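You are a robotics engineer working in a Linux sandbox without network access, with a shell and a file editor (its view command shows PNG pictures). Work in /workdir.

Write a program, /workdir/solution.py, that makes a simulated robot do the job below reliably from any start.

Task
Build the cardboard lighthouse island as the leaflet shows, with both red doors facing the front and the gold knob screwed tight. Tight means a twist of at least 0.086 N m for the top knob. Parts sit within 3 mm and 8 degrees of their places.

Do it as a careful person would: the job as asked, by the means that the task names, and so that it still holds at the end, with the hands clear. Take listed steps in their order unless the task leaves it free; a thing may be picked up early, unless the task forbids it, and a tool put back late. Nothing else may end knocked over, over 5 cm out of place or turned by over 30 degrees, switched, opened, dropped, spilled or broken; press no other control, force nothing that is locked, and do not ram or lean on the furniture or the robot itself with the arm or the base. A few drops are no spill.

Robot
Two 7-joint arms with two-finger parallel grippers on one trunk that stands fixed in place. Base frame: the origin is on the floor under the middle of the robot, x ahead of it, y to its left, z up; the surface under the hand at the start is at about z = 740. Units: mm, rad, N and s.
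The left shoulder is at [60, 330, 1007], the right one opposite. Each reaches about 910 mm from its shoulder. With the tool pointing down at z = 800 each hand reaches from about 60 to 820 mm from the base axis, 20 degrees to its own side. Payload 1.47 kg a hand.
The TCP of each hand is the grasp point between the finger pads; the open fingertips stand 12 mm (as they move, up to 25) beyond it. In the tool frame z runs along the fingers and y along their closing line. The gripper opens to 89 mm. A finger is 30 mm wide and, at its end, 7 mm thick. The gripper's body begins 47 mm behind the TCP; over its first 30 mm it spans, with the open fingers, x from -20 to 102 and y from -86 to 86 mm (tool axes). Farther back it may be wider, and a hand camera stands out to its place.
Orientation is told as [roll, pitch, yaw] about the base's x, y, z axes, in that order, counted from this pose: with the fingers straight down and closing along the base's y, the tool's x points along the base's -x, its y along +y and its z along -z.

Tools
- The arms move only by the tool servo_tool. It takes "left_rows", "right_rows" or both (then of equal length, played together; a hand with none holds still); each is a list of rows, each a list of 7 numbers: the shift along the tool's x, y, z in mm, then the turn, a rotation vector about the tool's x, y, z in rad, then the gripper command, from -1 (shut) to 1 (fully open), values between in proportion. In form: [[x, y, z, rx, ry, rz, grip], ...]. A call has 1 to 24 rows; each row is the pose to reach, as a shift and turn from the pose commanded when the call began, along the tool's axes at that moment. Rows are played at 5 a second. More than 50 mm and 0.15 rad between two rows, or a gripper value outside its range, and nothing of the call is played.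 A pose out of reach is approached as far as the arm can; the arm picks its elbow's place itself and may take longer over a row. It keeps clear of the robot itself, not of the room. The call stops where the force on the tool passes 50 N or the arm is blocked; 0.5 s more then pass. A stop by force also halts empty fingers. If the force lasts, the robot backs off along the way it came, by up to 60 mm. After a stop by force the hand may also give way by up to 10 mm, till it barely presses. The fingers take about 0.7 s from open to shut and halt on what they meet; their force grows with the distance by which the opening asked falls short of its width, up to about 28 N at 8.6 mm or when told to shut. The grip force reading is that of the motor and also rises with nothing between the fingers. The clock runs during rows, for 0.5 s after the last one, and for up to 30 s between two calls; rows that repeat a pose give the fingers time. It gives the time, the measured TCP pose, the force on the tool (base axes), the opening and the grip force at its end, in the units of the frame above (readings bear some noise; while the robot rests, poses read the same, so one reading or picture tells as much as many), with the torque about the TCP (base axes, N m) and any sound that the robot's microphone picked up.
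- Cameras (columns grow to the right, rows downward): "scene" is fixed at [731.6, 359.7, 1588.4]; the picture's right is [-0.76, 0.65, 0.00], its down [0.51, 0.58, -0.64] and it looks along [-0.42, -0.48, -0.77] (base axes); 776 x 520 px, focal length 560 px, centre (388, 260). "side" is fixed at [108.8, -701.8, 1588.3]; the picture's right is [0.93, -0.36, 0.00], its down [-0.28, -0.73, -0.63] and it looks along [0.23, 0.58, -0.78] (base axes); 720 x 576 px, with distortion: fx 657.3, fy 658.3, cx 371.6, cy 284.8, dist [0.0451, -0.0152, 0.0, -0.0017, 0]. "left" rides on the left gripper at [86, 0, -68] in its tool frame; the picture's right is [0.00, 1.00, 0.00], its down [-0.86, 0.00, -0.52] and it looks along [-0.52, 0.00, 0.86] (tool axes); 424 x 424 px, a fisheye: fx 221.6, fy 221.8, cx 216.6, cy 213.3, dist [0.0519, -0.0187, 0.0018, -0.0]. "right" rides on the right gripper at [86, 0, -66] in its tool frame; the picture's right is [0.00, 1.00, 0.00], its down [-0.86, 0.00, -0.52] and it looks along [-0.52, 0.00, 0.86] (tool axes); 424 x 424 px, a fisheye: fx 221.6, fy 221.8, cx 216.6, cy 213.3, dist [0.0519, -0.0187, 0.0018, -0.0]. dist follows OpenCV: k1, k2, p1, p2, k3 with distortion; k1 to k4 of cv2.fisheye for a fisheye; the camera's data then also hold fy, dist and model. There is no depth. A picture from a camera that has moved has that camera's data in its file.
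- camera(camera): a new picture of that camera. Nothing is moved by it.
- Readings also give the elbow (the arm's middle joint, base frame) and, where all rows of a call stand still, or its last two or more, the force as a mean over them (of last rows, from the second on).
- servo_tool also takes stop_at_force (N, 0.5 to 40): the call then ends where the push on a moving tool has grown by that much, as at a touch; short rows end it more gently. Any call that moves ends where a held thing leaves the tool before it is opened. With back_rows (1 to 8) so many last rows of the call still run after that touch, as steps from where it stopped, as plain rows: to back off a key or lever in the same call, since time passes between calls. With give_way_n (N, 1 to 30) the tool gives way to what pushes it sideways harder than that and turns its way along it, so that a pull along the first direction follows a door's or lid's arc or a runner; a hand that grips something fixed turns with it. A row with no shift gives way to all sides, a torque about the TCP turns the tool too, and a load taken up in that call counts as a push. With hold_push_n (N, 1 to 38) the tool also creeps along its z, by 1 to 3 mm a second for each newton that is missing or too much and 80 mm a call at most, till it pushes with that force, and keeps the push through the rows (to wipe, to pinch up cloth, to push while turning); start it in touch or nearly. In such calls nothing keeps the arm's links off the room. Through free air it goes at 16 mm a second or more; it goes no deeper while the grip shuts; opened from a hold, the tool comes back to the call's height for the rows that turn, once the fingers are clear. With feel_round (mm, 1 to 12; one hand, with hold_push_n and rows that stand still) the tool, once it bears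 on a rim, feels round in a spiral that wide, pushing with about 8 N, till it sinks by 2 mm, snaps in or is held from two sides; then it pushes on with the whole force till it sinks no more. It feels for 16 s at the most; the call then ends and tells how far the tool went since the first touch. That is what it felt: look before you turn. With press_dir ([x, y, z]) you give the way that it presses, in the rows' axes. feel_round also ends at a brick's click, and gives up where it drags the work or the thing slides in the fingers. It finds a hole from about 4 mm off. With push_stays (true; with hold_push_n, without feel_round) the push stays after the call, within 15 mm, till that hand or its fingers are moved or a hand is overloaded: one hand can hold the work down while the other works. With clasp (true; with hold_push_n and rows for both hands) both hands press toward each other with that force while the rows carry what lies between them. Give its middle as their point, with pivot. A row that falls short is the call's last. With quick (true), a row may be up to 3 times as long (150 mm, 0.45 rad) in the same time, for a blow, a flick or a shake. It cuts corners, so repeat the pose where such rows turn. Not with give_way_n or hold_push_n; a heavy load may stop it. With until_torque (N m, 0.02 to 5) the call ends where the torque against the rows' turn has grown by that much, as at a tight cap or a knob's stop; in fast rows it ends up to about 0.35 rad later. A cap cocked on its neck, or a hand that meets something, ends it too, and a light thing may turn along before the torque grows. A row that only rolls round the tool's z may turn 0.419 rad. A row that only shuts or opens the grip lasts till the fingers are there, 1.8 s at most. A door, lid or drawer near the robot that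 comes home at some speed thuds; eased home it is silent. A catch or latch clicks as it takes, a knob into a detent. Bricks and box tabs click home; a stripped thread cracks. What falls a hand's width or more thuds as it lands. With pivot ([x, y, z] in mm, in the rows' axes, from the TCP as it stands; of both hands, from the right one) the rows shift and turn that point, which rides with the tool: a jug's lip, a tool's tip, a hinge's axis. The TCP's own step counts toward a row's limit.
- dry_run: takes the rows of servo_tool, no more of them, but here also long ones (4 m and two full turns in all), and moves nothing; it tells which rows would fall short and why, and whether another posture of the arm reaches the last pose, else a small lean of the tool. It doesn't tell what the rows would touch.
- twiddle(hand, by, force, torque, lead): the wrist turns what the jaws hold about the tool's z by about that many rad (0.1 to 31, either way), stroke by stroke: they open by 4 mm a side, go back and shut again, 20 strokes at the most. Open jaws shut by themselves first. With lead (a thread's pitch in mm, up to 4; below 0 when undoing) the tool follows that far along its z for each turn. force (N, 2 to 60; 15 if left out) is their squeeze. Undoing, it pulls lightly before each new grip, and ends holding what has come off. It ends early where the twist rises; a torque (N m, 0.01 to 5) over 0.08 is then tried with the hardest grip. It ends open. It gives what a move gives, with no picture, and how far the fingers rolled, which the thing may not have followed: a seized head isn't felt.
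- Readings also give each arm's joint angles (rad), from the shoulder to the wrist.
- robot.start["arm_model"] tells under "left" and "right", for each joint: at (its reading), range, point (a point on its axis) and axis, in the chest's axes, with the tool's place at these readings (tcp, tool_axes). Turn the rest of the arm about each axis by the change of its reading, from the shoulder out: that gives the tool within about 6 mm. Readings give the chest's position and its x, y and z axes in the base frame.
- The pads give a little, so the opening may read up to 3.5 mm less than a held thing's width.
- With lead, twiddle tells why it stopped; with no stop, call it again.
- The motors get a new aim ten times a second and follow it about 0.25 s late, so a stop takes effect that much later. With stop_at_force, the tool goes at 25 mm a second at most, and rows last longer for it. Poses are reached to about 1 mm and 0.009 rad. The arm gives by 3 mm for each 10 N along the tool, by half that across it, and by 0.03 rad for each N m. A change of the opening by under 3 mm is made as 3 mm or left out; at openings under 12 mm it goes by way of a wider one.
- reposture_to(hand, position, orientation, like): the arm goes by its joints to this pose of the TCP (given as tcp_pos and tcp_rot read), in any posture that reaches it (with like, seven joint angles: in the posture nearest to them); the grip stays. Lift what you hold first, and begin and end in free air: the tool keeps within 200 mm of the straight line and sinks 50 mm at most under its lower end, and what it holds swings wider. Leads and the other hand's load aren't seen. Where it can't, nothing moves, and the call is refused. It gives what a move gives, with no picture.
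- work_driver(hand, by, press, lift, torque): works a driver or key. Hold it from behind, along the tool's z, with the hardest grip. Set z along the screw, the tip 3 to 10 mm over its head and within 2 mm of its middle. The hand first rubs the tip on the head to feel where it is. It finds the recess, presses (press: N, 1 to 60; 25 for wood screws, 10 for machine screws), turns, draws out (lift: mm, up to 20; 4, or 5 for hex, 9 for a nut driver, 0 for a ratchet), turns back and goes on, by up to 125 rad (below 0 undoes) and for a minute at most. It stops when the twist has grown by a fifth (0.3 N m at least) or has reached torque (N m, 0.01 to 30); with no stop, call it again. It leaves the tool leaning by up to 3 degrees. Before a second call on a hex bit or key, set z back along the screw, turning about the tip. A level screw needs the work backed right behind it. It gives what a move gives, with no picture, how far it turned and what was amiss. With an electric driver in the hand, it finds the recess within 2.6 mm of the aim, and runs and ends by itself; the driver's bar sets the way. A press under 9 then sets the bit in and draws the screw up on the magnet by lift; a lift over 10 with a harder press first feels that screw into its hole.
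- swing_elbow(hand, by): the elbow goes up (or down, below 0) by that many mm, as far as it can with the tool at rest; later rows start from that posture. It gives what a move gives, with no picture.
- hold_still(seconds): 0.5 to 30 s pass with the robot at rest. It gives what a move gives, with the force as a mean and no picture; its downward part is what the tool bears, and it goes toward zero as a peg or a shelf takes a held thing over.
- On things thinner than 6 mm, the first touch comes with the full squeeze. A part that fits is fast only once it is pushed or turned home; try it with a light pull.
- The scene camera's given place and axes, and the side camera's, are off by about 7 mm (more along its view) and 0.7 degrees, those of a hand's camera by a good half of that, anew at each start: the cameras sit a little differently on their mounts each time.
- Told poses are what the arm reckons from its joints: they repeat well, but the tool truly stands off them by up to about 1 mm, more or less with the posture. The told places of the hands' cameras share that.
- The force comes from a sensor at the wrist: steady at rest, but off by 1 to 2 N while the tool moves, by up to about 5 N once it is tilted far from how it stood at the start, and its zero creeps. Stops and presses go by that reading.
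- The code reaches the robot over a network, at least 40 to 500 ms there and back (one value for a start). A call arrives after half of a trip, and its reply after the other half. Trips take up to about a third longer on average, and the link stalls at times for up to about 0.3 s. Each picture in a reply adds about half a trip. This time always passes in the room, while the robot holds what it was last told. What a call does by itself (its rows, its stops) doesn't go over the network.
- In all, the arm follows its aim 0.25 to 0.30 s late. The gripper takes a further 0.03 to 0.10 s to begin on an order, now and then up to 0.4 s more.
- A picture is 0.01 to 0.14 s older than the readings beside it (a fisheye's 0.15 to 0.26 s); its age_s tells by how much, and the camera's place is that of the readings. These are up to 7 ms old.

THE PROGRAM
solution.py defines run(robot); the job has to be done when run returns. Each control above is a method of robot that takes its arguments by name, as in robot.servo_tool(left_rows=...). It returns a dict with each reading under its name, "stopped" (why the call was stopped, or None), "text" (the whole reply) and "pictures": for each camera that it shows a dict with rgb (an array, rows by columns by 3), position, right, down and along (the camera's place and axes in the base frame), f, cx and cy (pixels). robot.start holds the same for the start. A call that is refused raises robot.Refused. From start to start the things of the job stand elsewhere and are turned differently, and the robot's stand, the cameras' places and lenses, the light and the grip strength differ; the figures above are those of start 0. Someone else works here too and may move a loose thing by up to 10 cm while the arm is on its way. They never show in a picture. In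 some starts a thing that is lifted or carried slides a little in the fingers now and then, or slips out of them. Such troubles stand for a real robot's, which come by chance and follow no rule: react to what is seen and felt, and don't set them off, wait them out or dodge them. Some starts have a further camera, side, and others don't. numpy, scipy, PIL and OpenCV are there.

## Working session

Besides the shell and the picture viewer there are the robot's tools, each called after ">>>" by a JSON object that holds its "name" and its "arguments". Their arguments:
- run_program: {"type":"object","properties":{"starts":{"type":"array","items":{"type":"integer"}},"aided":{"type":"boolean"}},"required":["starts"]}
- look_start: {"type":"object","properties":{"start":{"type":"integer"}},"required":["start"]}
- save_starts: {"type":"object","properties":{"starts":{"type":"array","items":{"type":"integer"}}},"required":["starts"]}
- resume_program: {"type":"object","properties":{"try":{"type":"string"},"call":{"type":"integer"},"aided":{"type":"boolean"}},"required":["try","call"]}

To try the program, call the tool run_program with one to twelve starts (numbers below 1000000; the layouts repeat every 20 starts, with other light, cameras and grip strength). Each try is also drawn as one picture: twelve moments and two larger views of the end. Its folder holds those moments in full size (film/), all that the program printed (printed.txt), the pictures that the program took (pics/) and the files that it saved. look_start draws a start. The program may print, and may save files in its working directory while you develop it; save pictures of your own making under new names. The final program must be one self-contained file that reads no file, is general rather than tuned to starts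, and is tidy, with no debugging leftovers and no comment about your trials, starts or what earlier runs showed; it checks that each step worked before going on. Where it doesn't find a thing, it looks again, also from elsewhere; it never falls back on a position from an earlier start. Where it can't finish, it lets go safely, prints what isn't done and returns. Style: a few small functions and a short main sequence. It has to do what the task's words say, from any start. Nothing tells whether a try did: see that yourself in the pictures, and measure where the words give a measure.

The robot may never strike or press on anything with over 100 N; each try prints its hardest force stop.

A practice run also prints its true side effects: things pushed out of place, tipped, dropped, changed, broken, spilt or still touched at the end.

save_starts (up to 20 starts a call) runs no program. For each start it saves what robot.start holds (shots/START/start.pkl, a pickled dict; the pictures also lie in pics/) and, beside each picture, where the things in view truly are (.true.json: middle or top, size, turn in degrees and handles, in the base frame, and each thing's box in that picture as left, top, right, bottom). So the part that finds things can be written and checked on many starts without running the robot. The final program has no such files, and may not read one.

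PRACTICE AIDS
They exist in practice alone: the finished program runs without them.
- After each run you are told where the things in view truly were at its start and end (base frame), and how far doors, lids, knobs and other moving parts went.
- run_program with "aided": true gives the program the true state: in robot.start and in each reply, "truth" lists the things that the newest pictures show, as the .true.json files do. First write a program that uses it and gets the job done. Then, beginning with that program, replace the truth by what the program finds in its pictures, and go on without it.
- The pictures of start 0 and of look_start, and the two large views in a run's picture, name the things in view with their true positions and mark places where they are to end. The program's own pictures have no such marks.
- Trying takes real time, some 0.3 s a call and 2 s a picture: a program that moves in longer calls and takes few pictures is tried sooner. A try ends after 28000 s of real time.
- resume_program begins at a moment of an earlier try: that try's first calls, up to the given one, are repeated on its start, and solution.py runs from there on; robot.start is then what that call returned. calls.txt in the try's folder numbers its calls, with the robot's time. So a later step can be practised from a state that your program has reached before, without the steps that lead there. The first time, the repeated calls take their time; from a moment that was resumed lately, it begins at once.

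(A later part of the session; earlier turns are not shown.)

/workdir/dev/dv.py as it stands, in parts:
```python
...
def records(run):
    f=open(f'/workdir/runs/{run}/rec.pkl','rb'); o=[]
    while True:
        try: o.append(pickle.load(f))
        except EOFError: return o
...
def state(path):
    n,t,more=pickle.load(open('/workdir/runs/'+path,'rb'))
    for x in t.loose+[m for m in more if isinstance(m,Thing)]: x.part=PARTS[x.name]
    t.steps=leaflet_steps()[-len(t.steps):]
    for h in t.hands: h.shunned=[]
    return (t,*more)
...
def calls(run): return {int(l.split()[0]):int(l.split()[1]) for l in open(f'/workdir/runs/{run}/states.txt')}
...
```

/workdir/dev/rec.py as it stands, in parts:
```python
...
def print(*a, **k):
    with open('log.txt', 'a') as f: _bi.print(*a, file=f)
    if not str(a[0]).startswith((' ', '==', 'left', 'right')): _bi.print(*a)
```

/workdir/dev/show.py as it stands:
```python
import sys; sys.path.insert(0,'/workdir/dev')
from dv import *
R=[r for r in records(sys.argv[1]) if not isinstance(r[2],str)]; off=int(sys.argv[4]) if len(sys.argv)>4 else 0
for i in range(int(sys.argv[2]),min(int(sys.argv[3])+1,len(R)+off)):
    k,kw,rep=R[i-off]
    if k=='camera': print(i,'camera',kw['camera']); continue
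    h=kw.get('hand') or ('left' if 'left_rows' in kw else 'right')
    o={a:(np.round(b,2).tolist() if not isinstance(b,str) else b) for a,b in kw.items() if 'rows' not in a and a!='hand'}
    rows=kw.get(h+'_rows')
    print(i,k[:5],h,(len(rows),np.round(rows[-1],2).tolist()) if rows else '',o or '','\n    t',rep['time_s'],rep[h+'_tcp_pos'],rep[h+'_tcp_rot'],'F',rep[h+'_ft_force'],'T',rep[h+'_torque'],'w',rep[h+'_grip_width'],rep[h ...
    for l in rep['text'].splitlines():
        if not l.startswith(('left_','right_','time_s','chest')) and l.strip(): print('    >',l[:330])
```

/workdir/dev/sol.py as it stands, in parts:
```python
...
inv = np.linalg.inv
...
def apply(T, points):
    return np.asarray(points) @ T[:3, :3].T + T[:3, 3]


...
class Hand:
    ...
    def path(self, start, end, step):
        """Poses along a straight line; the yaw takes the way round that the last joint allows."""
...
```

>>> {"name": "run_program", "arguments": {"starts": [98,97,63,64,67,68,71,77]}}

```text
start 98: the program ran to its end; ended at 1475 s after 558 calls; force stops 0; side effects: none; picture: runs/029_start98/film.png
truly, at the start (base frame, mm): tower foot middle [505.0, 90.0, 759.0], turned -20.0 degrees; large white drum middle [611.0, 211.0, 757.0], turned -55.0 degrees; large red drum middle [376.0, -268.0, 757.0], turned -153.0 degrees; middle white drum middle [590.0, -295.0, 757.0], turned -90.0 degrees; middle red drum middle [420.0, 85.0, 757.0], turned -90.0 degrees; small white drum middle [505.0, 185.0, 757.0], turned -90.0 degrees; small red drum middle [679.0, -477.0, 753.0], turned -167.0 degrees; gallery disc middle [398.0, 182.0, 755.0], turned -164.0 degrees; lantern drum middle [452.0, -462.0, 759.0], turned -166.0 degrees; tower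 roof middle [606.0, 69.0, 757.0], turned 42.0 degrees; cottage middle [489.0, -318.0, 761.0], turned -53.0 degrees; cottage roof middle [576.0, -414.0, 757.0], turned 62.0 degrees; chimney pot middle [670.0, 148.0, 757.0], turned 123.0 degrees; chimney pot middle [445.0, -187.0, 757.0], turned -117.0 degrees; fir tree middle [675.0, -300.0, 783.0], turned -90.0 degrees; fir tree middle [751.0, -469.0, 768.0], turned 95.0 degrees
truly, at the end (base frame, mm): tower foot middle [602.0, -16.0, 791.0], turned -83.0 degrees; large white drum middle [603.0, -16.0, 809.0], turned -65.0 degrees; large red drum middle [603.0, -17.0, 825.0], turned -62.0 degrees; middle white drum middle [603.0, -16.0, 841.0], turned -17.0 degrees; middle red drum middle [603.0, -16.0, 857.0], turned -82.0 degrees; small white drum middle [603.0, -16.0, 873.0], turned -96.0 degrees; small red drum middle [603.0, -16.0, 889.0], turned -31.0 degrees; gallery disc middle [603.0, -16.0, 903.0], turned -158.0 degrees; lantern drum middle [603.0, -16.0, 919.0], turned -118.0 degrees; tower roof middle [603.0, -16.0, 937.0], turned 63.0 degrees; cottage middle [635.0, -111.0, 793.0], turned -82.0 degrees; cottage roof middle [576.0, -414.0, 757.0], turned 62.0 degrees; chimney pot middle [670.0, 148.0, 757.0], turned 123.0 degrees; chimney pot middle [445.0, -187.0, 757.0], turned -117.0 degrees; fir tree middle [606.0, -155.0, 816.0], turned -140.0 degrees; fir tree middle [751.0, -469.0, 768.0], turned 95.0 degrees
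Trouble with the sail: the base is no longer where it was.
Trouble with the sail: the right hand didn't arrive (out of reach).
Trouble with the sail: the sail is no longer where it was.
Trouble with the sail: the fingers did not close on the sail.
Trouble with the sail: the fingers did not close on the sail.
Trouble with the sail: the fingers did not close on the sail.
Trouble with the sail: the fingers did not close on the sail.
Trouble with the sail: the fingers did not close on the sail.
Trouble with the sail: the fingers did not close on the sail.
Trouble with the sail: the fingers did not close on the sail.
Trouble with the sail: the fingers did not close on the sail.
Trouble with the sail: the fingers did not close on the sail.
Stopping. Not done: sail, cottage roof, fir tree, fir tree, chimney pot, chimney pot

start 97: the program ran to its end; ended at 2580 s after 1062 calls; force stops 0; side effects: none; picture: runs/029_start97/film.png
truly, at the start (base frame, mm): tower foot middle [440.0, 210.0, 759.0], turned 171.0 degrees; large white drum middle [462.0, 333.0, 757.0], turned 104.0 degrees; large red drum middle [327.0, -222.0, 757.0], turned -164.0 degrees; middle white drum middle [546.0, -170.0, 757.0], turned -99.0 degrees; middle red drum middle [561.0, 176.0, 757.0], turned -26.0 degrees; small white drum middle [621.0, 311.0, 757.0], turned 71.0 degrees; small red drum middle [455.0, -295.0, 757.0], turned -90.0 degrees; gallery disc middle [357.0, 292.0, 755.0], turned 55.0 degrees; lantern drum middle [541.0, -348.0, 759.0], turned 176.0 degrees; tower roof middle [625.0, 174.0, 757.0], turned -2.0 degrees; cottage middle [458.0, -215.0, 761.0], turned -81.0 degrees; cottage roof middle [440.0, -371.0, 755.0], turned -4.0 degrees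; chimney pot middle [631.0, 90.0, 757.0], turned 89.0 degrees; chimney pot middle [369.0, -160.0, 757.0], turned 75.0 degrees; fir tree middle [625.0, -200.0, 783.0], turned -90.0 degrees; fir tree middle [689.0, -298.0, 777.0], turned 50.0 degrees
truly, at the end (base frame, mm): tower foot middle [554.0, 83.0, 791.0], turned -83.0 degrees; large white drum middle [554.0, 83.0, 809.0], turned 92.0 degrees; large red drum middle [553.0, 83.0, 825.0], turned -111.0 degrees; middle white drum middle [554.0, 83.0, 841.0], turned -90.0 degrees; middle red drum middle [553.0, 83.0, 857.0], turned -98.0 degrees; small white drum middle [553.0, 83.0, 873.0], turned 52.0 degrees; small red drum middle [554.0, 83.0, 889.0], turned 5.0 degrees; gallery disc middle [553.0, 83.0, 903.0], turned 46.0 degrees; lantern drum middle [553.0, 83.0, 919.0], turned -125.0 degrees; tower roof middle [553.0, 84.0, 937.0], turned -74.0 degrees; cottage middle [587.0, -11.0, 793.0], turned -82.0 degrees; cottage roof middle [440.0, -371.0, 755.0], turned -4.0 degrees; chimney pot middle [631.0, 90.0, 757.0], turned 89.0 degrees; chimney pot middle [369.0, -160.0, 757.0], turned 75.0 degrees; fir tree middle [552.0, -37.0, 817.0], turned -150.0 degrees; fir tree middle [689.0, -298.0, 777.0], turned 50.0 degrees
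Trouble with the sail: the base is no longer where it was.
Trouble with the sail: the base is nowhere to be seen.
Trouble with the sail: the sail is no longer where it was.
Trouble with the sail: the sail is nowhere to be seen.
Trouble with the sail: the sail is no longer where it was.
Trouble with the sail: the sail is nowhere to be seen.
Trouble with the sail: the sail is nowhere to be seen.
Trouble with the sail: the sail is nowhere to be seen.
Trouble with the sail: the sail is nowhere to be seen.
Trouble with the sail: the sail is nowhere to be seen.
Trouble with the sail: the sail is nowhere to be seen.
Trouble with the sail: the sail is no longer where it was.
Stopping. Not done: sail, cottage roof, fir tree, fir tree, chimney pot, chimney pot

start 63: the program ran to its end; ended at 1576 s after 572 calls; force stops 0; side effects: none; picture: runs/029_start63/film.png
truly, at the start (base frame, mm): tower foot middle [405.0, 140.0, 759.0], turned -20.0 degrees; large white drum middle [468.0, 255.0, 757.0], turned -95.0 degrees; large red drum middle [283.0, -238.0, 757.0], turned -137.0 degrees; middle white drum middle [476.0, -268.0, 757.0], turned 163.0 degrees; middle red drum middle [320.0, 162.0, 757.0], turned -15.0 degrees; small white drum middle [305.0, 91.0, 757.0], turned 78.0 degrees; small red drum middle [370.0, -414.0, 757.0], turned -139.0 degrees; gallery disc middle [552.0, 278.0, 755.0], turned -76.0 degrees; lantern drum middle [400.0, -333.0, 759.0], turned -86.0 degrees; tower roof middle [490.0, 135.0, 757.0], turned -90.0 degrees; cottage middle [399.0, -224.0, 761.0], turned 114.0 degrees; cottage roof middle [661.0, -400.0, 757.0], turned -22.0 degrees; chimney pot middle [588.0, 220.0, 757.0], turned 115.0 degrees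; chimney pot middle [348.0, -179.0, 757.0], turned 165.0 degrees; fir tree middle [480.0, -202.0, 765.0], turned -29.0 degrees; fir tree middle [465.0, -419.0, 768.0], turned 17.0 degrees
truly, at the end (base frame, mm): tower foot middle [496.0, 7.0, 791.0], turned -90.0 degrees; large white drum middle [495.0, 8.0, 809.0], turned -108.0 degrees; large red drum middle [495.0, 7.0, 825.0], turned -138.0 degrees; middle white drum middle [495.0, 7.0, 841.0], turned -70.0 degrees; middle red drum middle [495.0, 8.0, 857.0], turned -46.0 degrees; small white drum middle [496.0, 8.0, 873.0], turned 98.0 degrees; small red drum middle [496.0, 7.0, 889.0], turned 151.0 degrees; gallery disc middle [496.0, 8.0, 903.0], turned -94.0 degrees; lantern drum middle [496.0, 8.0, 919.0], turned -43.0 degrees; tower roof middle [496.0, 7.0, 937.0], turned -102.0 degrees; cottage middle [518.0, -91.0, 793.0], turned -90.0 degrees; cottage roof middle [518.0, -90.0, 813.0], turned -90.0 degrees; chimney pot middle [518.0, -75.0, 829.0], turned 14.0 degrees; chimney pot middle [518.0, -106.0, 829.0], turned -90.0 degrees; fir tree middle [439.0, -37.0, 797.0], turned 125.0 degrees; fir tree middle [460.0, -90.0, 797.0], turned 49.0 degrees
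Trouble with the lantern drum: the lantern drum slipped out.
Trouble with the lantern drum: the lantern drum had to be drawn into the open.
Trouble with the cottage roof: the cottage roof slipped out.
The lighthouse island is built.

start 64: the program ran to its end; ended at 2066 s after 789 calls; force stops 0; side effects: none; picture: runs/029_start64/film.png
truly, at the start (base frame, mm): tower foot middle [467.0, 208.0, 759.0], turned 162.0 degrees; large white drum middle [512.0, 314.0, 757.0], turned 74.0 degrees; large red drum middle [353.0, -166.0, 757.0], turned -58.0 degrees; middle white drum middle [373.0, -68.0, 757.0], turned -85.0 degrees; middle red drum middle [378.0, 154.0, 757.0], turned 119.0 degrees; small white drum middle [662.0, 265.0, 757.0], turned -7.0 degrees; small red drum middle [325.0, -375.0, 753.0], turned 34.0 degrees; gallery disc middle [388.0, 311.0, 755.0], turned -17.0 degrees; lantern drum middle [436.0, -298.0, 759.0], turned 84.0 degrees; tower roof middle [540.0, 185.0, 757.0], turned -90.0 degrees; cottage middle [455.0, -227.0, 761.0], turned 2.0 degrees; cottage roof middle [565.0, -261.0, 757.0], turned 178.0 degrees; chimney pot middle [593.0, 324.0, 757.0], turned -6.0 degrees; chimney pot middle [640.0, -78.0, 757.0], turned 121.0 degrees; fir tree middle [699.0, -246.0, 777.0], turned -168.0 degrees; fir tree middle [717.0, -341.0, 777.0], turned -7.0 degrees
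truly, at the end (base frame, mm): tower foot middle [547.0, 57.0, 791.0], turned -90.0 degrees; large white drum middle [546.0, 57.0, 809.0], turned 156.0 degrees; large red drum middle [547.0, 57.0, 825.0], turned 122.0 degrees; middle white drum middle [547.0, 57.0, 841.0], turned 34.0 degrees; middle red drum middle [546.0, 57.0, 857.0], turned 80.0 degrees; small white drum middle [546.0, 57.0, 873.0], turned -32.0 degrees; small red drum middle [547.0, 57.0, 889.0], turned 150.0 degrees; gallery disc middle [546.0, 58.0, 903.0], turned -44.0 degrees; lantern drum middle [547.0, 58.0, 919.0], turned 117.0 degrees; tower roof middle [546.0, 58.0, 937.0], turned -79.0 degrees; cottage middle [569.0, -41.0, 793.0], turned -90.0 degrees; cottage roof middle [569.0, -40.0, 813.0], turned 90.0 degrees; chimney pot middle [569.0, -26.0, 829.0], turned -128.0 degrees; chimney pot middle [569.0, -55.0, 829.0], turned -94.0 degrees; fir tree middle [490.0, 13.0, 797.0], turned 87.0 degrees; fir tree middle [510.0, -41.0, 797.0], turned 107.0 degrees
Trouble with the large white drum: the large white drum slipped out.
Trouble with the large red drum: the large red drum slipped out.
Trouble with the middle white drum: the middle white drum slipped out.
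Trouble with the middle red drum: the middle red drum slipped out.
Trouble with the small red drum: the small red drum slipped out.
Trouble with the tower roof: the tower roof slipped out.
Trouble with the boat: the boat slipped out.
Trouble with the cottage roof: the cottage roof slipped out.
Trouble with the fir tree: the fir tree slipped out.
Trouble with the fir tree: the fingers did not close on the fir tree.
Trouble with the fir tree: the right hand didn't arrive (stopped in row 3 (right hand): the held thing left the tool; the commanded pose is now the measured one).
Trouble with the fir tree: the fingers met something beside the fir tree.
Trouble with the fir tree: the fir tree had to be moved to a freer spot.
Trouble with the fir tree: the fir tree is no longer where it was.
The lighthouse island is built.

start 67: the program ran to its end; ended at 2732 s after 919 calls; force stops 1, the hardest at 50 N; side effects: none; picture: runs/029_start67/film.png
truly, at the start (base frame, mm): tower foot middle [465.0, 118.0, 759.0], turned -171.0 degrees; large white drum middle [523.0, 210.0, 757.0], turned -64.0 degrees; large red drum middle [345.0, -254.0, 757.0], turned -7.0 degrees; middle white drum middle [548.0, -234.0, 757.0], turned 83.0 degrees; middle red drum middle [385.0, 79.0, 757.0], turned 16.0 degrees; small white drum middle [544.0, 129.0, 757.0], turned 126.0 degrees; small red drum middle [418.0, -361.0, 757.0], turned 176.0 degrees; gallery disc middle [370.0, 235.0, 755.0], turned -90.0 degrees; lantern drum middle [494.0, -377.0, 759.0], turned -28.0 degrees; tower roof middle [621.0, 275.0, 757.0], turned 111.0 degrees; cottage middle [438.0, -219.0, 761.0], turned 20.0 degrees; cottage roof middle [696.0, -350.0, 757.0], turned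 -47.0 degrees; chimney pot middle [382.0, 287.0, 757.0], turned -92.0 degrees; chimney pot middle [640.0, -207.0, 757.0], turned 32.0 degrees; fir tree middle [539.0, -297.0, 777.0], turned 112.0 degrees; fir tree middle [625.0, -305.0, 783.0], turned -90.0 degrees
truly, at the end (base frame, mm): tower foot middle [547.0, 7.0, 791.0], turned -90.0 degrees; large white drum middle [548.0, 8.0, 809.0], turned -96.0 degrees; large red drum middle [548.0, 7.0, 825.0], turned 45.0 degrees; middle white drum middle [548.0, 7.0, 841.0], turned -101.0 degrees; middle red drum middle [548.0, 7.0, 857.0], turned 46.0 degrees; small white drum middle [548.0, 7.0, 873.0], turned 132.0 degrees; small red drum middle [548.0, 7.0, 889.0], turned 34.0 degrees; gallery disc middle [548.0, 7.0, 903.0], turned -59.0 degrees; lantern drum middle [548.0, 7.0, 919.0], turned 3.0 degrees; tower roof middle [548.0, 7.0, 937.0], turned 50.0 degrees; cottage middle [570.0, -90.0, 793.0], turned -90.0 degrees; cottage roof middle [570.0, -91.0, 813.0], turned 89.0 degrees; chimney pot middle [569.0, -76.0, 829.0], turned 166.0 degrees; chimney pot middle [570.0, -106.0, 829.0], turned -150.0 degrees; fir tree middle [511.0, -90.0, 797.0], turned 145.0 degrees; fir tree middle [491.0, -36.0, 797.0], turned 119.0 degrees
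Trouble with the large red drum: the large red drum slipped out.
Trouble with the middle white drum: the middle white drum slipped out.
Trouble with the middle red drum: the middle red drum slipped out.
Trouble with the small red drum: the small red drum slipped out.
Trouble with the small red drum: the small red drum slipped out.
Trouble with the cottage roof: the cottage roof slipped out.
Trouble with the fir tree: the fir tree slipped out.
Trouble with the fir tree: the fir tree slipped out.
Trouble with the chimney pot: the chimney pot slipped out.
Trouble with the chimney pot: the chimney pot had to be moved to a freer spot.
Trouble with the chimney pot: the fingers did not close on the chimney pot.
Trouble with the chimney pot: the fingers did not close on the chimney pot.
Trouble with the chimney pot: the chimney pot had to be moved to a freer spot.
Trouble with the chimney pot: the chimney pot had to be moved to a freer spot.
Trouble with the chimney pot: the chimney pot had to be moved to a freer spot.
Trouble with the chimney pot: the fingers did not close on the chimney pot.
Trouble with the chimney pot: the left hand didn't arrive (stopped in row 2 (left hand): the held thing left the tool; the commanded pose is now the measured one).
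Trouble with the chimney pot: the chimney pot had to be moved to a freer spot.
The lighthouse island is built.

start 68: the program ran to its end; ended at 3112 s after 1100 calls; force stops 0; side effects: none; picture: runs/029_start68/film.png
truly, at the start (base frame, mm): tower foot middle [475.0, 230.0, 759.0], turned 21.0 degrees; large white drum middle [512.0, 338.0, 757.0], turned -96.0 degrees; large red drum middle [278.0, -54.0, 757.0], turned -139.0 degrees; middle white drum middle [313.0, -225.0, 757.0], turned -86.0 degrees; middle red drum middle [320.0, 185.0, 757.0], turned -90.0 degrees; small white drum middle [600.0, 334.0, 757.0], turned 16.0 degrees; small red drum middle [394.0, -374.0, 754.0], turned 164.0 degrees; gallery disc middle [309.0, 278.0, 755.0], turned 158.0 degrees; lantern drum middle [330.0, -364.0, 759.0], turned -64.0 degrees; tower roof middle [412.0, 319.0, 757.0], turned -48.0 degrees; cottage middle [415.0, -193.0, 761.0], turned -116.0 degrees; cottage roof middle [511.0, -277.0, 757.0], turned -66.0 degrees; chimney pot middle [466.0, 162.0, 757.0], turned -52.0 degrees; chimney pot middle [287.0, -127.0, 757.0], turned -134.0 degrees; fir tree middle [577.0, -164.0, 777.0], turned 9.0 degrees; fir tree middle [433.0, -272.0, 777.0], turned -2.0 degrees
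truly, at the end (base frame, mm): tower foot middle [499.0, 57.0, 791.0], turned -90.0 degrees; large white drum middle [499.0, 56.0, 809.0], turned -128.0 degrees; large red drum middle [499.0, 57.0, 825.0], turned 75.0 degrees; middle white drum middle [499.0, 57.0, 841.0], turned -140.0 degrees; middle red drum middle [499.0, 57.0, 857.0], turned 89.0 degrees; small white drum middle [499.0, 57.0, 873.0], turned -16.0 degrees; small red drum middle [499.0, 57.0, 889.0], turned 53.0 degrees; gallery disc middle [499.0, 57.0, 903.0], turned 137.0 degrees; lantern drum middle [499.0, 57.0, 919.0], turned -16.0 degrees; tower roof middle [499.0, 57.0, 937.0], turned -83.0 degrees; cottage middle [520.0, -41.0, 793.0], turned -91.0 degrees; cottage roof middle [520.0, -41.0, 813.0], turned 89.0 degrees; chimney pot middle [520.0, -27.0, 829.0], turned -166.0 degrees; chimney pot middle [511.0, 19.0, 789.0], turned -105.0 degrees; fir tree middle [461.0, -40.0, 797.0], turned -23.0 degrees; fir tree middle [442.0, 14.0, 797.0], turned 154.0 degrees
Trouble with the tower foot: the tower foot slipped out.
Trouble with the tower foot: the tower foot had to be moved to a freer spot.
Trouble with the large red drum: the large red drum slipped out.
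Trouble with the middle white drum: the middle white drum slipped out.
Trouble with the middle red drum: the middle red drum slipped out.
Trouble with the buoy: the buoy slipped out.
Trouble with the chimney pot: the chimney pot slipped out.
Trouble with the chimney pot: no hand reaches the chimney pot.
Trouble with the chimney pot: no hand reaches the chimney pot.
Trouble with the chimney pot: the chimney pot is no longer where it was.
Trouble with the chimney pot: the chimney pot is no longer where it was.
Trouble with the chimney pot: the chimney pot is no longer where it was.
Trouble with the chimney pot: the chimney pot is no longer where it was.
Trouble with the chimney pot: the chimney pot is no longer where it was.
Trouble with the chimney pot: the chimney pot is no longer where it was.
Trouble with the chimney pot: the chimney pot is no longer where it was.
Trouble with the chimney pot: the chimney pot is no longer where it was.
Trouble with the chimney pot: the chimney pot is no longer where it was.
Trouble with the chimney pot: no hand reaches the chimney pot.
Trouble with the chimney pot: the chimney pot is no longer where it was.
Stopping. Not done: chimney pot

start 71: the program ran to its end; ended at 2605 s after 1135 calls; force stops 0; side effects: none; picture: runs/029_start71/film.png
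truly, at the start (base frame, mm): tower foot middle [418.0, 287.0, 759.0], turned -99.0 degrees; large white drum middle [490.0, 335.0, 757.0], turned -90.0 degrees; large red drum middle [279.0, -180.0, 757.0], turned -57.0 degrees; middle white drum middle [490.0, -145.0, 757.0], turned -90.0 degrees; middle red drum middle [315.0, 225.0, 757.0], turned 90.0 degrees; small white drum middle [422.0, 367.0, 757.0], turned -13.0 degrees; small red drum middle [380.0, -221.0, 757.0], turned -138.0 degrees; gallery disc middle [328.0, 347.0, 755.0], turned 135.0 degrees; lantern drum middle [409.0, -328.0, 755.0], turned 32.0 degrees; tower roof middle [551.0, 226.0, 757.0], turned 77.0 degrees; cottage middle [405.0, -150.0, 761.0], turned -110.0 degrees; cottage roof middle [290.0, -323.0, 755.0], turned -105.0 degrees; chimney pot middle [593.0, 141.0, 757.0], turned -81.0 degrees; chimney pot middle [350.0, -52.0, 757.0], turned -86.0 degrees; fir tree middle [584.0, -34.0, 765.0], turned 14.0 degrees; fir tree middle [529.0, -371.0, 756.0], turned -5.0 degrees
truly, at the end (base frame, mm): tower foot middle [495.0, 109.0, 791.0], turned -90.0 degrees; large white drum middle [495.0, 109.0, 809.0], turned -117.0 degrees; large red drum middle [495.0, 109.0, 825.0], turned -16.0 degrees; middle white drum middle [495.0, 109.0, 841.0], turned -41.0 degrees; middle red drum middle [495.0, 109.0, 857.0], turned -80.0 degrees; small white drum middle [495.0, 108.0, 873.0], turned -47.0 degrees; small red drum middle [494.0, 108.0, 889.0], turned -81.0 degrees; gallery disc middle [495.0, 109.0, 903.0], turned 108.0 degrees; lantern drum middle [495.0, 109.0, 919.0], turned 143.0 degrees; tower roof middle [495.0, 109.0, 937.0], turned 77.0 degrees; cottage middle [517.0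, 10.0, 793.0], turned -90.0 degrees; cottage roof middle [290.0, -323.0, 755.0], turned -105.0 degrees; chimney pot middle [593.0, 141.0, 757.0], turned -81.0 degrees; chimney pot middle [350.0, -52.0, 757.0], turned -86.0 degrees; fir tree middle [584.0, -34.0, 765.0], turned 14.0 degrees; fir tree middle [529.0, -371.0, 756.0], turned -5.0 degrees
Trouble with the large white drum: the large white drum slipped out.
Trouble with the middle red drum: the middle red drum slipped out.
Trouble with the small red drum: the small red drum is no longer where it was.
Trouble with the lantern drum: the lantern drum slipped out.
Trouble with the gold knob: the gold knob slipped out.
Trouble with the cottage: the cottage slipped out.
Trouble with the sail: the sail slipped out.
Trouble with the sail: the sail is not at its place.
Trouble with the sail: no hand reaches the sail.
Trouble with the sail: no hand reaches the sail.
Trouble with the sail: the sail is no longer where it was.
Trouble with the sail: the sail is no longer where it was.
Trouble with the sail: the sail is not at its place.
Trouble with the sail: the sail is no longer where it was.
Trouble with the sail: the sail is no longer where it was.
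Trouble with the sail: the sail is not at its place.
Trouble with the sail: the fingers did not close on the sail.
Trouble with the sail: the fingers did not close on the sail.
Stopping. Not done: sail, cottage roof, fir tree, fir tree, chimney pot, chimney pot

start 77: the program ran to its end; ended at 1530 s after 578 calls; force stops 0; side effects: none; picture: runs/029_start77/film.png
truly, at the start (base frame, mm): tower foot middle [440.0, 210.0, 759.0], turned 171.0 degrees; large white drum middle [462.0, 333.0, 757.0], turned 104.0 degrees; large red drum middle [327.0, -222.0, 757.0], turned -164.0 degrees; middle white drum middle [546.0, -170.0, 757.0], turned -99.0 degrees; middle red drum middle [561.0, 176.0, 757.0], turned -26.0 degrees; small white drum middle [621.0, 311.0, 757.0], turned 71.0 degrees; small red drum middle [455.0, -295.0, 757.0], turned -90.0 degrees; gallery disc middle [357.0, 292.0, 755.0], turned 55.0 degrees; lantern drum middle [541.0, -348.0, 759.0], turned 176.0 degrees; tower roof middle [625.0, 174.0, 757.0], turned -2.0 degrees; cottage middle [458.0, -215.0, 761.0], turned -81.0 degrees; cottage roof middle [440.0, -371.0, 755.0], turned -4.0 degrees; chimney pot middle [631.0, 90.0, 757.0], turned 89.0 degrees; chimney pot middle [369.0, -160.0, 757.0], turned 75.0 degrees; fir tree middle [625.0, -200.0, 783.0], turned -90.0 degrees; fir tree middle [689.0, -298.0, 777.0], turned 50.0 degrees
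truly, at the end (base frame, mm): tower foot middle [541.0, 58.0, 791.0], turned -88.0 degrees; large white drum middle [541.0, 58.0, 809.0], turned 73.0 degrees; large red drum middle [541.0, 58.0, 825.0], turned -101.0 degrees; middle white drum middle [541.0, 58.0, 841.0], turned -68.0 degrees; middle red drum middle [541.0, 58.0, 857.0], turned -115.0 degrees; small white drum middle [541.0, 58.0, 873.0], turned 47.0 degrees; small red drum middle [541.0, 58.0, 889.0], turned -15.0 degrees; gallery disc middle [541.0, 58.0, 903.0], turned 69.0 degrees; lantern drum middle [541.0, 59.0, 919.0], turned -101.0 degrees; tower roof middle [541.0, 59.0, 937.0], turned -81.0 degrees; cottage middle [566.0, -39.0, 793.0], turned -89.0 degrees; cottage roof middle [566.0, -39.0, 813.0], turned -89.0 degrees; chimney pot middle [565.0, -24.0, 829.0], turned -54.0 degrees; chimney pot middle [566.0, -54.0, 829.0], turned 108.0 degrees; fir tree middle [486.0, 13.0, 797.0], turned 109.0 degrees; fir tree middle [507.0, -40.0, 797.0], turned 64.0 degrees
Trouble with the large white drum: the large white drum slipped out.
Trouble with the gallery disc: the gallery disc slipped out.
Trouble with the lantern drum: the lantern drum slipped out.
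Trouble with the cottage: the cottage is no longer where it was.
The lighthouse island is built.
```

```bash
cd /workdir/runs; for r in 029_start98 029_start97 028_start97 029_start77; do echo $r; awk '/== sail/,0' $r/log.txt | head -9 | cut -c1-150; done; cd ../dev; n=$(awk '$1==6{print $2}' ../runs/029_start98/states.txt); python3 show.py 029_start98 $((n+6)) $((n+20)) | grep -v "joints allow" | cut -c1-200
```

```text
029_start98
== sail 359 916
      again fir tree 0.67>0.51 [ 0.37  0.11 -1.13]
      again sail 0.56>0.45 [-0.57  0.22 -0.45]
   plan None right cost -0.1 match 0.45 lean 4 wound 83 [ 0.  0. 79.] [ 675.8 -423.6  799.8] tilt 4
      grip 6 6.1 18.6 [-0.9, 0.0, -0.3]
      held 0.44/0.47 [ -2.8   0.1  -3.2   0.2 -11.9   0. ] 6.1
      board 0.14 n 720 [-0.59 -0.2   0.07] [-0.11  0.15  1.92]
      board 0.15 n 716 [ 3.65  3.57 -0.82] [  0.04  -0.09 -26.64]
Trouble with the sail: the base is no longer where it was.
029_start97
== sail 373 910
      again sail 0.40>0.48 [-0.42  0.03 -0.65]
      again fir tree 0.60>0.51 [ 0.5  -0.51  0.15]
   plan None right cost -0.1 match 0.48 lean 3 wound 95 [ 0.  0. 79.] [ 624.9 -324.2  799.5] tilt 3
      grip 6 6.0 27.0 [0.9, -0.1, 0.3]
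      held 0.33/0.47 [-6.3  0.6 -6.8  0.7 -2.3  0.1] 6.0
      board 0.18 n 709 [ 0.83  0.69 -0.24] [ 0.5   0.26 -2.37]
      board 0.17 n 718 [0.39 3.75 1.7 ] [ -0.07  -2.03 -58.81]
Trouble with the sail: the base is no longer where it was.
028_start97
== sail 358 872
      again sail 0.41>0.46 [ 0.28 -0.51 -0.9 ]
      again fir tree 0.58>0.65 [ 0.69 -0.08 -0.91]
   plan None right cost -0.1 match 0.46 lean 3 wound 93 [ 0.  0. 79.] [ 625.  -324.   799.3] tilt 3
      grip 6 6.0 26.8 [1.0, -0.3, 0.1]
      held 0.58/0.58 [0.1 0.5 0.1 0.3 0.4 0. ] 6.0
      board 0.77 n 709 [0.45 0.11 0.54] [3.77 2.96 0.01]
      push left 0.5 lowest -1.0 meets 15.6 [0.57 0.29] [-0.2, -1.4, 4.5]
      board 0.77 n 746 [-0.32  0.12 -0.19] [4.57 3.33 0.75]
029_start77
== sail 454 1234
      again sail 0.62>0.44 [ 1.18 -0.46 -0.46]
      again fir tree 0.73>0.52 [0.4  0.23 0.03]
   plan None right cost -0.1 match 0.44 lean 3 wound 94 [ 0.  0. 79.] [ 624.1 -323.9  800.1] tilt 3
      grip 6 5.9 27.0 [1.5, -0.8, -0.3]
      held 0.81/0.81 [ 0.1  0.8  0.1  0.4 -0.2  0. ] 5.9
      board 0.77 n 721 [ 0.35 -0.49 -0.15] [3.51 1.4  1.06]
      push left 0.9 lowest -1.0 meets 15.6 [0.56 0.37] [-0.1, -1.7, 3.7]
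      board 0.75 n 787 [-0.01  0.39 -0.11] [ 3.12  1.1  -1.3 ]
365 camera right
366 servo right (4, [14.74, -0.29, -1.5, -0.0, 0.07, -0.01, -0.64])  
    t 931.1 [676.3, -408.7, 861.3] [0.004, 0.068, -1.581] F [-0.6, 0.2, -0.4] T [-0.02, -0.12, -0.01] w 16.0 0.0
367 servo right (5, [-2.28, -0.66, 26.62, 0.0, -0.0, 0.0, -0.64]) {'stop_at_force': 5} 
    t 933.0 [675.4, -410.0, 834.4] [0.002, 0.069, -1.583] F [-0.8, 0.2, -0.3] T [0.0, -0.15, 0.01] w 16.0 0.0
368 servo right (2, [0.0, 0.0, 0.0, -0.0, 0.0, -0.0, -0.97])  
    t 934.5 [675.3, -409.2, 834.6] [0.003, 0.063, -1.587] F [-0.9, 0.0, -0.3] T [-0.07, -0.12, 0.03] w 6.1 18.6
369 servo right (5, [1.51, 0.01, -23.95, -0.0, -0.0, 0.0, -0.97])  
    t 936.1 [675.2, -409.2, 858.9] [0.003, 0.063, -1.587] F [-0.8, 0.2, -1.2] T [-0.05, -0.14, 0.0] w 6.1 19.5
370 servo right (12, [227.69, -168.7, -11.1, 0.0, -0.06, -0.02, -0.97])  
    t 939.3 [509.8, -180.2, 884.1] [-0.002, -0.004, -1.569] F [-0.8, 0.1, -0.3] T [0.0, -0.14, 0.02] w 6.1 18.7
371 camera right
372 servo right (18, [-250.23, -231.09, -204.41, 0.0, 0.0, 2.0, -0.97])  
    t 944.1 [279.0, -430.4, 1088.1] [-0.007, 0.0, 2.717] F [-0.6, 0.1, -0.4] T [0.0, -0.1, 0.01] w 6.1 18.9
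373 repos left  {'position': [280.0, 430.0, 1090.0], 'orientation': [0.0, 0.0, -2.71], 'like': [-0.28, 0.0, 0.0, 1.7, 0.0, 1.3, 0.0]} 
    t 945.0 [280.3, 430.0, 1090.3] [0.0, 0.002, -2.72] F [0.7, 0.5, -0.1] T [-0.08, 0.08, 0.0] w 36.5 0.0
374 repos right  {'position': [400.0, -100.0, 1090.0], 'orientation': [-0.0, -0.0, -0.19], 'like': [0.74, 0.0, 0.0, 1.7, 0.0, 1.3, -2.36]} 
    t 948.4 [400.4, -99.5, 1090.1] [0.003, -0.004, -0.192] F [-0.7, 0.2, -0.4] T [-0.02, -0.11, 0.02] w 6.1 18.4
375 camera right
376 repos right  {'position': [280.0, -430.0, 1090.0], 'orientation': [0.0, 0.0, 2.71], 'like': [-0.28, 0.0, 0.0, 1.7, 0.0, 1.3, 0.0]} 
    t 952.0 [279.8, -429.7, 1090.2] [0.0, 0.002, 2.719] F [-0.7, 0.1, -0.4] T [-0.02, -0.13, 0.0] w 6.1 19.3
377 repos left  {'position': [400.0, 100.0, 1090.0], 'orientation': [0.0, -0.0, 0.19], 'like': [0.74, 0.0, 0.0, 1.7, 0.0, 1.3, -2.36]} 
    t 955.7 [399.9, 99.7, 1090.1] [0.003, 0.002, 0.185] F [0.4, 0.6, -0.1] T [-0.09, 0.04, 0.01] w 36.5 0.0
378 camera left
379 repos left  {'position': [280.0, 430.0, 1090.0], 'orientation': [0.0, 0.0, -2.71], 'like': [-0.28, 0.0, 0.0, 1.7, 0.0, 1.3, 0.0]} 
    t 959.4 [279.8, 429.3, 1090.2] [0.003, -0.002, -2.712] F [0.5, 0.4, 0.1] T [-0.06, 0.06, 0.01] w 36.5 0.0
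```

View /workdir/runs/029_start98/film.png

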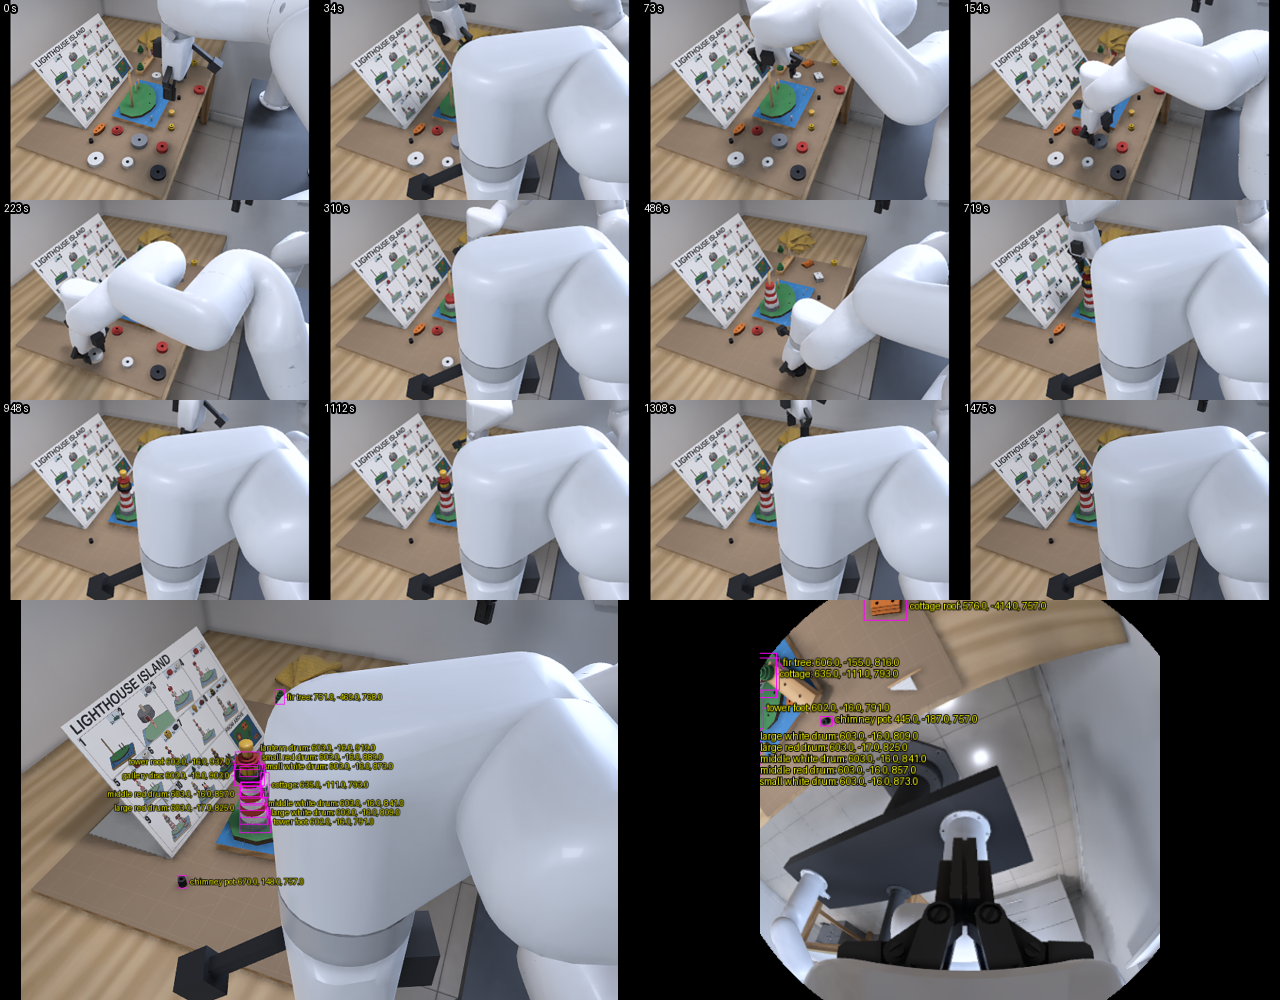

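```bash
cd /workdir/dev; python3 - <<'E'
from dv import *
import os
first=True
for run in sorted(glob.glob('/workdir/runs/02[5789]_*')):
    run=run.split('/')[-1]
    if not os.path.exists(f'/workdir/runs/{run}/states.txt'): continue
    C=calls(run); R=[r for r in records(run) if not isinstance(r[2],str)]; o=[]
    for k in (6,4,3):
        if k not in C: continue
        for i in range(C[k]+1,len(R)-1):
            kk,kw,rep=R[i]
            if kk!='servo_tool': continue
            h='left' if 'left_rows' in kw else 'right'
            if len(kw[h+'_rows'])==2 and rep[h+'_gripper_force']>4:
                a,b=rep,R[i+1][2]
                if first: print([x for x in b if 'force' in x or 'torq' in x]); first=False
                m=[x for x in b if 'mean' in x and h in x]
                t,=state(f'{run}/state_20.pkl') if k==6 else (t,); p=apply(inv(t.site),a[h+'_tcp_pos'])
                if abs(p[0]-110)<12 and p[1]<-180: o.append(f"{k}:{b[h+'_ft_force'][2]-a[h+'_ft_force'][2]:.1f}"+(f"/{b[m[0]][2]-a[m[0]][2]:.2f}" if m else '')+f" pre {R[i-1][2][h+'_ft_force'][2]:.1f},{a[h+'_ft_force'][2]:.1f},{b[h+'_ft_force'][2]:.1f}")
                break
    if o: print(run,o)
print(b['text'])
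E
```

```text
['left_ft_force', 'left_torque', 'left_gripper_force', 'right_ft_force', 'right_torque', 'right_gripper_force']
025_start45 ['6:-0.5 pre -0.3,0.3,-0.2']
025_start51 ['6:-0.3 pre 0.7,0.7,0.4']
025_start53 ['6:0.0 pre -0.8,-0.7,-0.7']
027_start61 ['6:-0.2 pre -0.2,-0.2,-0.4']
027_start67 ['6:-0.1 pre 0.7,0.7,0.6', '4:0.2 pre 0.5,0.7,0.9']
027_start69 ['6:0.0 pre 0.0,-0.1,-0.1', '3:-0.2 pre -0.2,-0.2,-0.4']
027_start71 ['6:0.2 pre -0.4,-0.3,-0.1']
027_start77 ['6:0.3 pre -0.4,-1.2,-0.9']
028_start80 ['6:-0.1 pre -0.2,0.0,-0.1', '3:-0.1 pre 0.3,0.2,0.1']
028_start81 ['6:-0.4 pre 0.2,0.2,-0.2']
028_start86 ['6:0.1 pre -1.1,-1.0,-0.9']
028_start93 ['6:0.0 pre -0.2,-0.2,-0.2']
028_start95 ['6:-0.1 pre 0.4,0.6,0.5']
028_start97 ['6:-0.1 pre 0.1,0.1,0.0', '4:-0.1 pre 0.1,0.2,0.1']
028_start99 ['6:-0.1 pre 0.3,0.2,0.1', '3:-0.1 pre 0.2,0.3,0.2']
029_start63 ['6:0.0 pre -0.2,-0.3,-0.3']
029_start64 ['6:-0.1 pre 0.2,0.4,0.3']
029_start67 ['6:-0.5 pre 0.5,0.6,0.1', '4:-0.3 pre 0.5,0.8,0.5']
029_start68 ['6:-0.3 pre 0.7,0.6,0.3']
029_start71 ['6:-0.3 pre -0.3,-0.1,-0.4']
029_start77 ['6:-0.3 pre -0.3,-0.3,-0.6', '4:-0.2 pre -0.6,-0.5,-0.7']
029_start97 ['6:-1.0 pre -0.1,0.3,-0.7']
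029_start98 ['6:-0.9 pre -0.3,-0.3,-1.2']
time_s: 936.1
left_tcp_pos: [280.3, 430.0, 1090.3]
left_tcp_rot: [0.0, 0.002, -2.72]
left_ft_force: [0.4, 0.3, -0.1]
left_torque: [-0.05, 0.05, 0.01]
left_grip_width: 36.5
left_gripper_force: 0.1
left_joint angles: [-0.417, -0.805, -0.005, 2.342, -0.003, 1.602, 0.002]
left_elbow: [-100.1, 260.0, 1248.0]
right_tcp_pos: [675.2, -409.2, 858.9]
right_tcp_rot: [0.003, 0.063, -1.587]
right_ft_force: [-0.8, 0.2, -1.2]
right_torque: [-0.05, -0.14, 0.0]
right_grip_width: 6.1
right_gripper_force: 19.5
right_joint angles: [-0.4, 0.639, 0.328, 1.496, -0.152, 1.04, -1.609]
right_elbow: [263.9, -397.9, 1212.9]
right joints allow a turn about the tool's z of: [5.061, -1.745]
chest position: [-0.0, 0.0, 1006.9]
chest axes: [[1.0, 0.0, 0.0], [0.0, 1.0, 0.0], [0.0, 0.0, 1.0]]
```

```bash
cd /workdir/runs; awk '/== sail/,0' 029_start98/log.txt | grep -v "again\|board\|seated" | sed -n 6,24p | cut -c1-150; echo; awk '/== sail/,0' 029_start71/log.txt | grep -v "again\|board" | cut -c1-150 | head -70
```

```text
      held 0.53/0.57 [ -2.2  -0.3  -4.   -0.2 -12.7   1. ] 6.1
      held 0.69/0.69 [ 0.1  0.1  0.2  0.3 -0.   0.2] 6.1
Trouble with the sail: the right hand didn't arrive (out of reach).
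      short right [-0.48 -0.79  0.03  2.35  0.02  1.59 -0.04]
      new sail 0.28 [ 430.15 -375.19  754.68] 117
Trouble with the sail: the sail is no longer where it was.
      new sail 0.31 [ 429.05 -372.78  752.6 ] 89
   plan hand_over right cost 1.0 match 0.28 lean 4 wound 107 [-8. -0. 22.] [ 429.2 -373.4  751.8] tilt 93
      grip 6 0.0 15.2 [-0.8, 0.0, -0.3]
Trouble with the sail: the fingers did not close on the sail.
   plan hand_over right cost 1.5 match 0.30 lean 13 wound 107 [-8. -0. 21.] [ 426.9 -372.7  751. ] tilt 95
      grip 6 0.0 15.9 [-0.7, 0.1, -0.5]
Trouble with the sail: the fingers did not close on the sail.
      new sail 0.27 [ 427.41 -371.72  751.43] 91
   plan hand_over right cost 3.0 match 0.27 lean 1 wound 286 [-1.  0. 23.] [ 427.4 -371.7  751.4] tilt 91
      grip 6 0.0 16.8 [-0.9, 0.1, -0.4]
Trouble with the sail: the fingers did not close on the sail.
   plan hand_over right cost 2.8 match 0.28 lean 13 wound 108 [-17.  -0.  20.] [ 427.6 -372.5  752.2] tilt 93
      grip 6 0.0 16.5 [-0.6, 0.2, -0.1]

== sail 495 1200
   plan None right cost -0.1 match 0.46 lean 4 wound 102 [ 0.  0. 79.] [ 574.2 -274.1  799.3] tilt 4
      grip 6 6.0 22.9 [0.0, -0.1, -0.1]
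Trouble with the sail: the sail slipped out.
      new sail 0.58 [ 520.98 -274.37  753.32] 90
      new chimney pot 0.52 [349.95 -51.43 757.11] 0
      seated 0.01 [-0.68 -0.21 -4.15] [-2.79  1.73 -5.04]
   plan hand_over right cost 1.1 match 0.50 lean 2 wound 293 [-8.  0. 23.] [ 520.9 -274.3  752.5] tilt 91
      grip 6 5.7 23.0 [0.3, -0.1, -0.1]
      held 0.52/0.52 [-0.1  0.9 -0.  -0.   0.3  0.1] 5.7
      offered 0.18 [ 0.35  2.59 -2.43] [30, 64] 104 65
      grip 6 6.0 23.0 [0.2, -0.6, -0.1]
      held 0.49/0.49 [-0.2  0.4 -0.2  0.2  0.5  0.4] 6.0
      push left 16.7 lowest -1.0 meets 15.6 [-0.07 -0.41] [0.2, 0.3, 4.4]
      held 0.52/0.52 [-0.2  0.  -0.2 -0.   0.2 -0. ] 6.0
      stuck at 17.1 > 15.6 meets 15.6 [0.35 0.61]
      push left 15.7 lowest -1.0 meets 15.6 [ 1.46 -0.31] [-0.2, 0.3, 4.8]
      held 0.50/0.52 [ 7.7  0.1  5.4 -1.4  3.1 -0.2] 6.0
      stuck at 9.1 > -5.2 meets 15.6 [ 0.18 -2.75]
      seated 0.00 [ 0.66  0.31 -0.54] [ 1.29 -0.51 -0.07]
      seated 0.00 [-0.35 -0.04 -2.62] [-2.97  0.58 -6.16]
      seated 0.05 [-0.03  0.07  0.06] [ 0.18  0.78 -0.48]
      seated 0.00 [-0.58  0.01 -2.4 ] [-3.24  0.09 -4.87]
Trouble with the sail: the sail is not at its place.
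      seated 0.02 [ 0.22 -0.04  0.69] [-0.68  0.34  5.59]
      new sail 0.35 [675.83 254.2  753.19] 90
Trouble with the sail: no hand reaches the sail.
      seated 0.00 [-0.73 -0.11  3.91] [-1.9   0.9  -4.78]
      new sail 0.28 [643.92 252.8  751.33] 90
Trouble with the sail: no hand reaches the sail.
      seated 0.06 [ 0.15  0.1  -0.02] [ 0.88 -0.45 -0.17]
      new sail 0.33 [483.5  156.3  804.57] 33
      new sail 0.27 [407.56 173.33 765.47] 117
Trouble with the sail: the sail is no longer where it was.
      seated 0.10 [-0.22 -0.16  2.96] [-1.18  0.19  0.21]
      new sail 0.30 [410.61 -80.7  778.6 ] 34
      new sail 0.31 [ 400.19 -101.44  762.5 ] 119
Trouble with the sail: the sail is no longer where it was.
      new sail 0.31 [411.81 -99.2  777.89] 117
      seated 0.00 [ 0.11  0.34 -3.26] [ 2.45 -0.45 -1.18]
   plan None right cost 6.6 match 0.30 lean 54 wound 125 [37.  0. 48.] [ 411. -100.  778.] tilt 114
      grip 6 5.7 22.4 [0.1, -0.5, -0.1]
      held 0.22/0.24 [-1.4 -0.1 -1.5  0.   0.6 -2.2] 5.7
      push left -0.5 lowest -1.0 meets 15.6 [-0.36 -0.35] [-0.1, -0.5, -0.4]
      seated 0.06 [-1.21  0.12 -0.88] [ 0.6   3.88 -0.29]
      seated 0.27 [-0.91  0.4  -4.89] [ 3.95  1.63 -2.98]
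      seated 0.17 [-0.19  0.37  0.38] [ 0.58  1.58 -3.8 ]
      seated 0.26 [-0.75  0.27 -4.45] [ 3.75  1.42 -2.89]
Trouble with the sail: the sail is not at its place.
      seated 0.23 [-0.7   0.54 -2.15] [ 2.81  1.06 -5.22]
      new sail 0.33 [411.62 -50.96 813.86] 6
Trouble with the sail: the sail is no longer where it was.
      new sail 0.27 [412.57 -47.54 807.45] 16
      seated 0.10 [-0.03  0.13  0.43] [-0.42 -0.76  1.83]
      new chimney pot 0.34 [349.38 -51.61 757.11] 0
      new sail 0.25 [402.57 -46.53 794.59] 32
Trouble with the sail: the sail is no longer where it was.
      seated 0.03 [0.2  0.1  0.75] [-0.61  1.27 -5.22]
      new chimney pot 0.35 [350.34 -51.94 757.13] 0
   plan None right cost 1.4 match 0.25 lean 24 wound 128 [ 8. -0. 78.] [402.6 -46.5 794.6] tilt 32
      grip 6 5.7 22.9 [3.4, -0.9, 0.2]
      held 0.30/0.30 [-0.3  0.3 -0.3 -0.2 -0.1  0. ] 5.7
      push left -1.1 lowest -1.0 meets 15.6 [0.16 0.67] [-0.2, -0.3, -0.2]
      seated 0.00 [-0.02 -0.05  0.75] [ 0.55 -1.55  0.  ]
      seated 0.00 [-0.01 -0.71  0.44] [-2.81 -0.83  0.39]
      seated 0.00 [ 0.05 -0.54  0.27] [-1.72 -0.24  2.03]
      seated 0.07 [ 0.08 -0.45  0.01] [-0.58  0.35  0.24]
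Trouble with the sail: the sail is not at its place.
      seated 0.07 [-0.19 -0.48 -1.45] [0.04 1.31 2.36]
      new sail 0.32 [440.99 -50.14 773.93] 89
```

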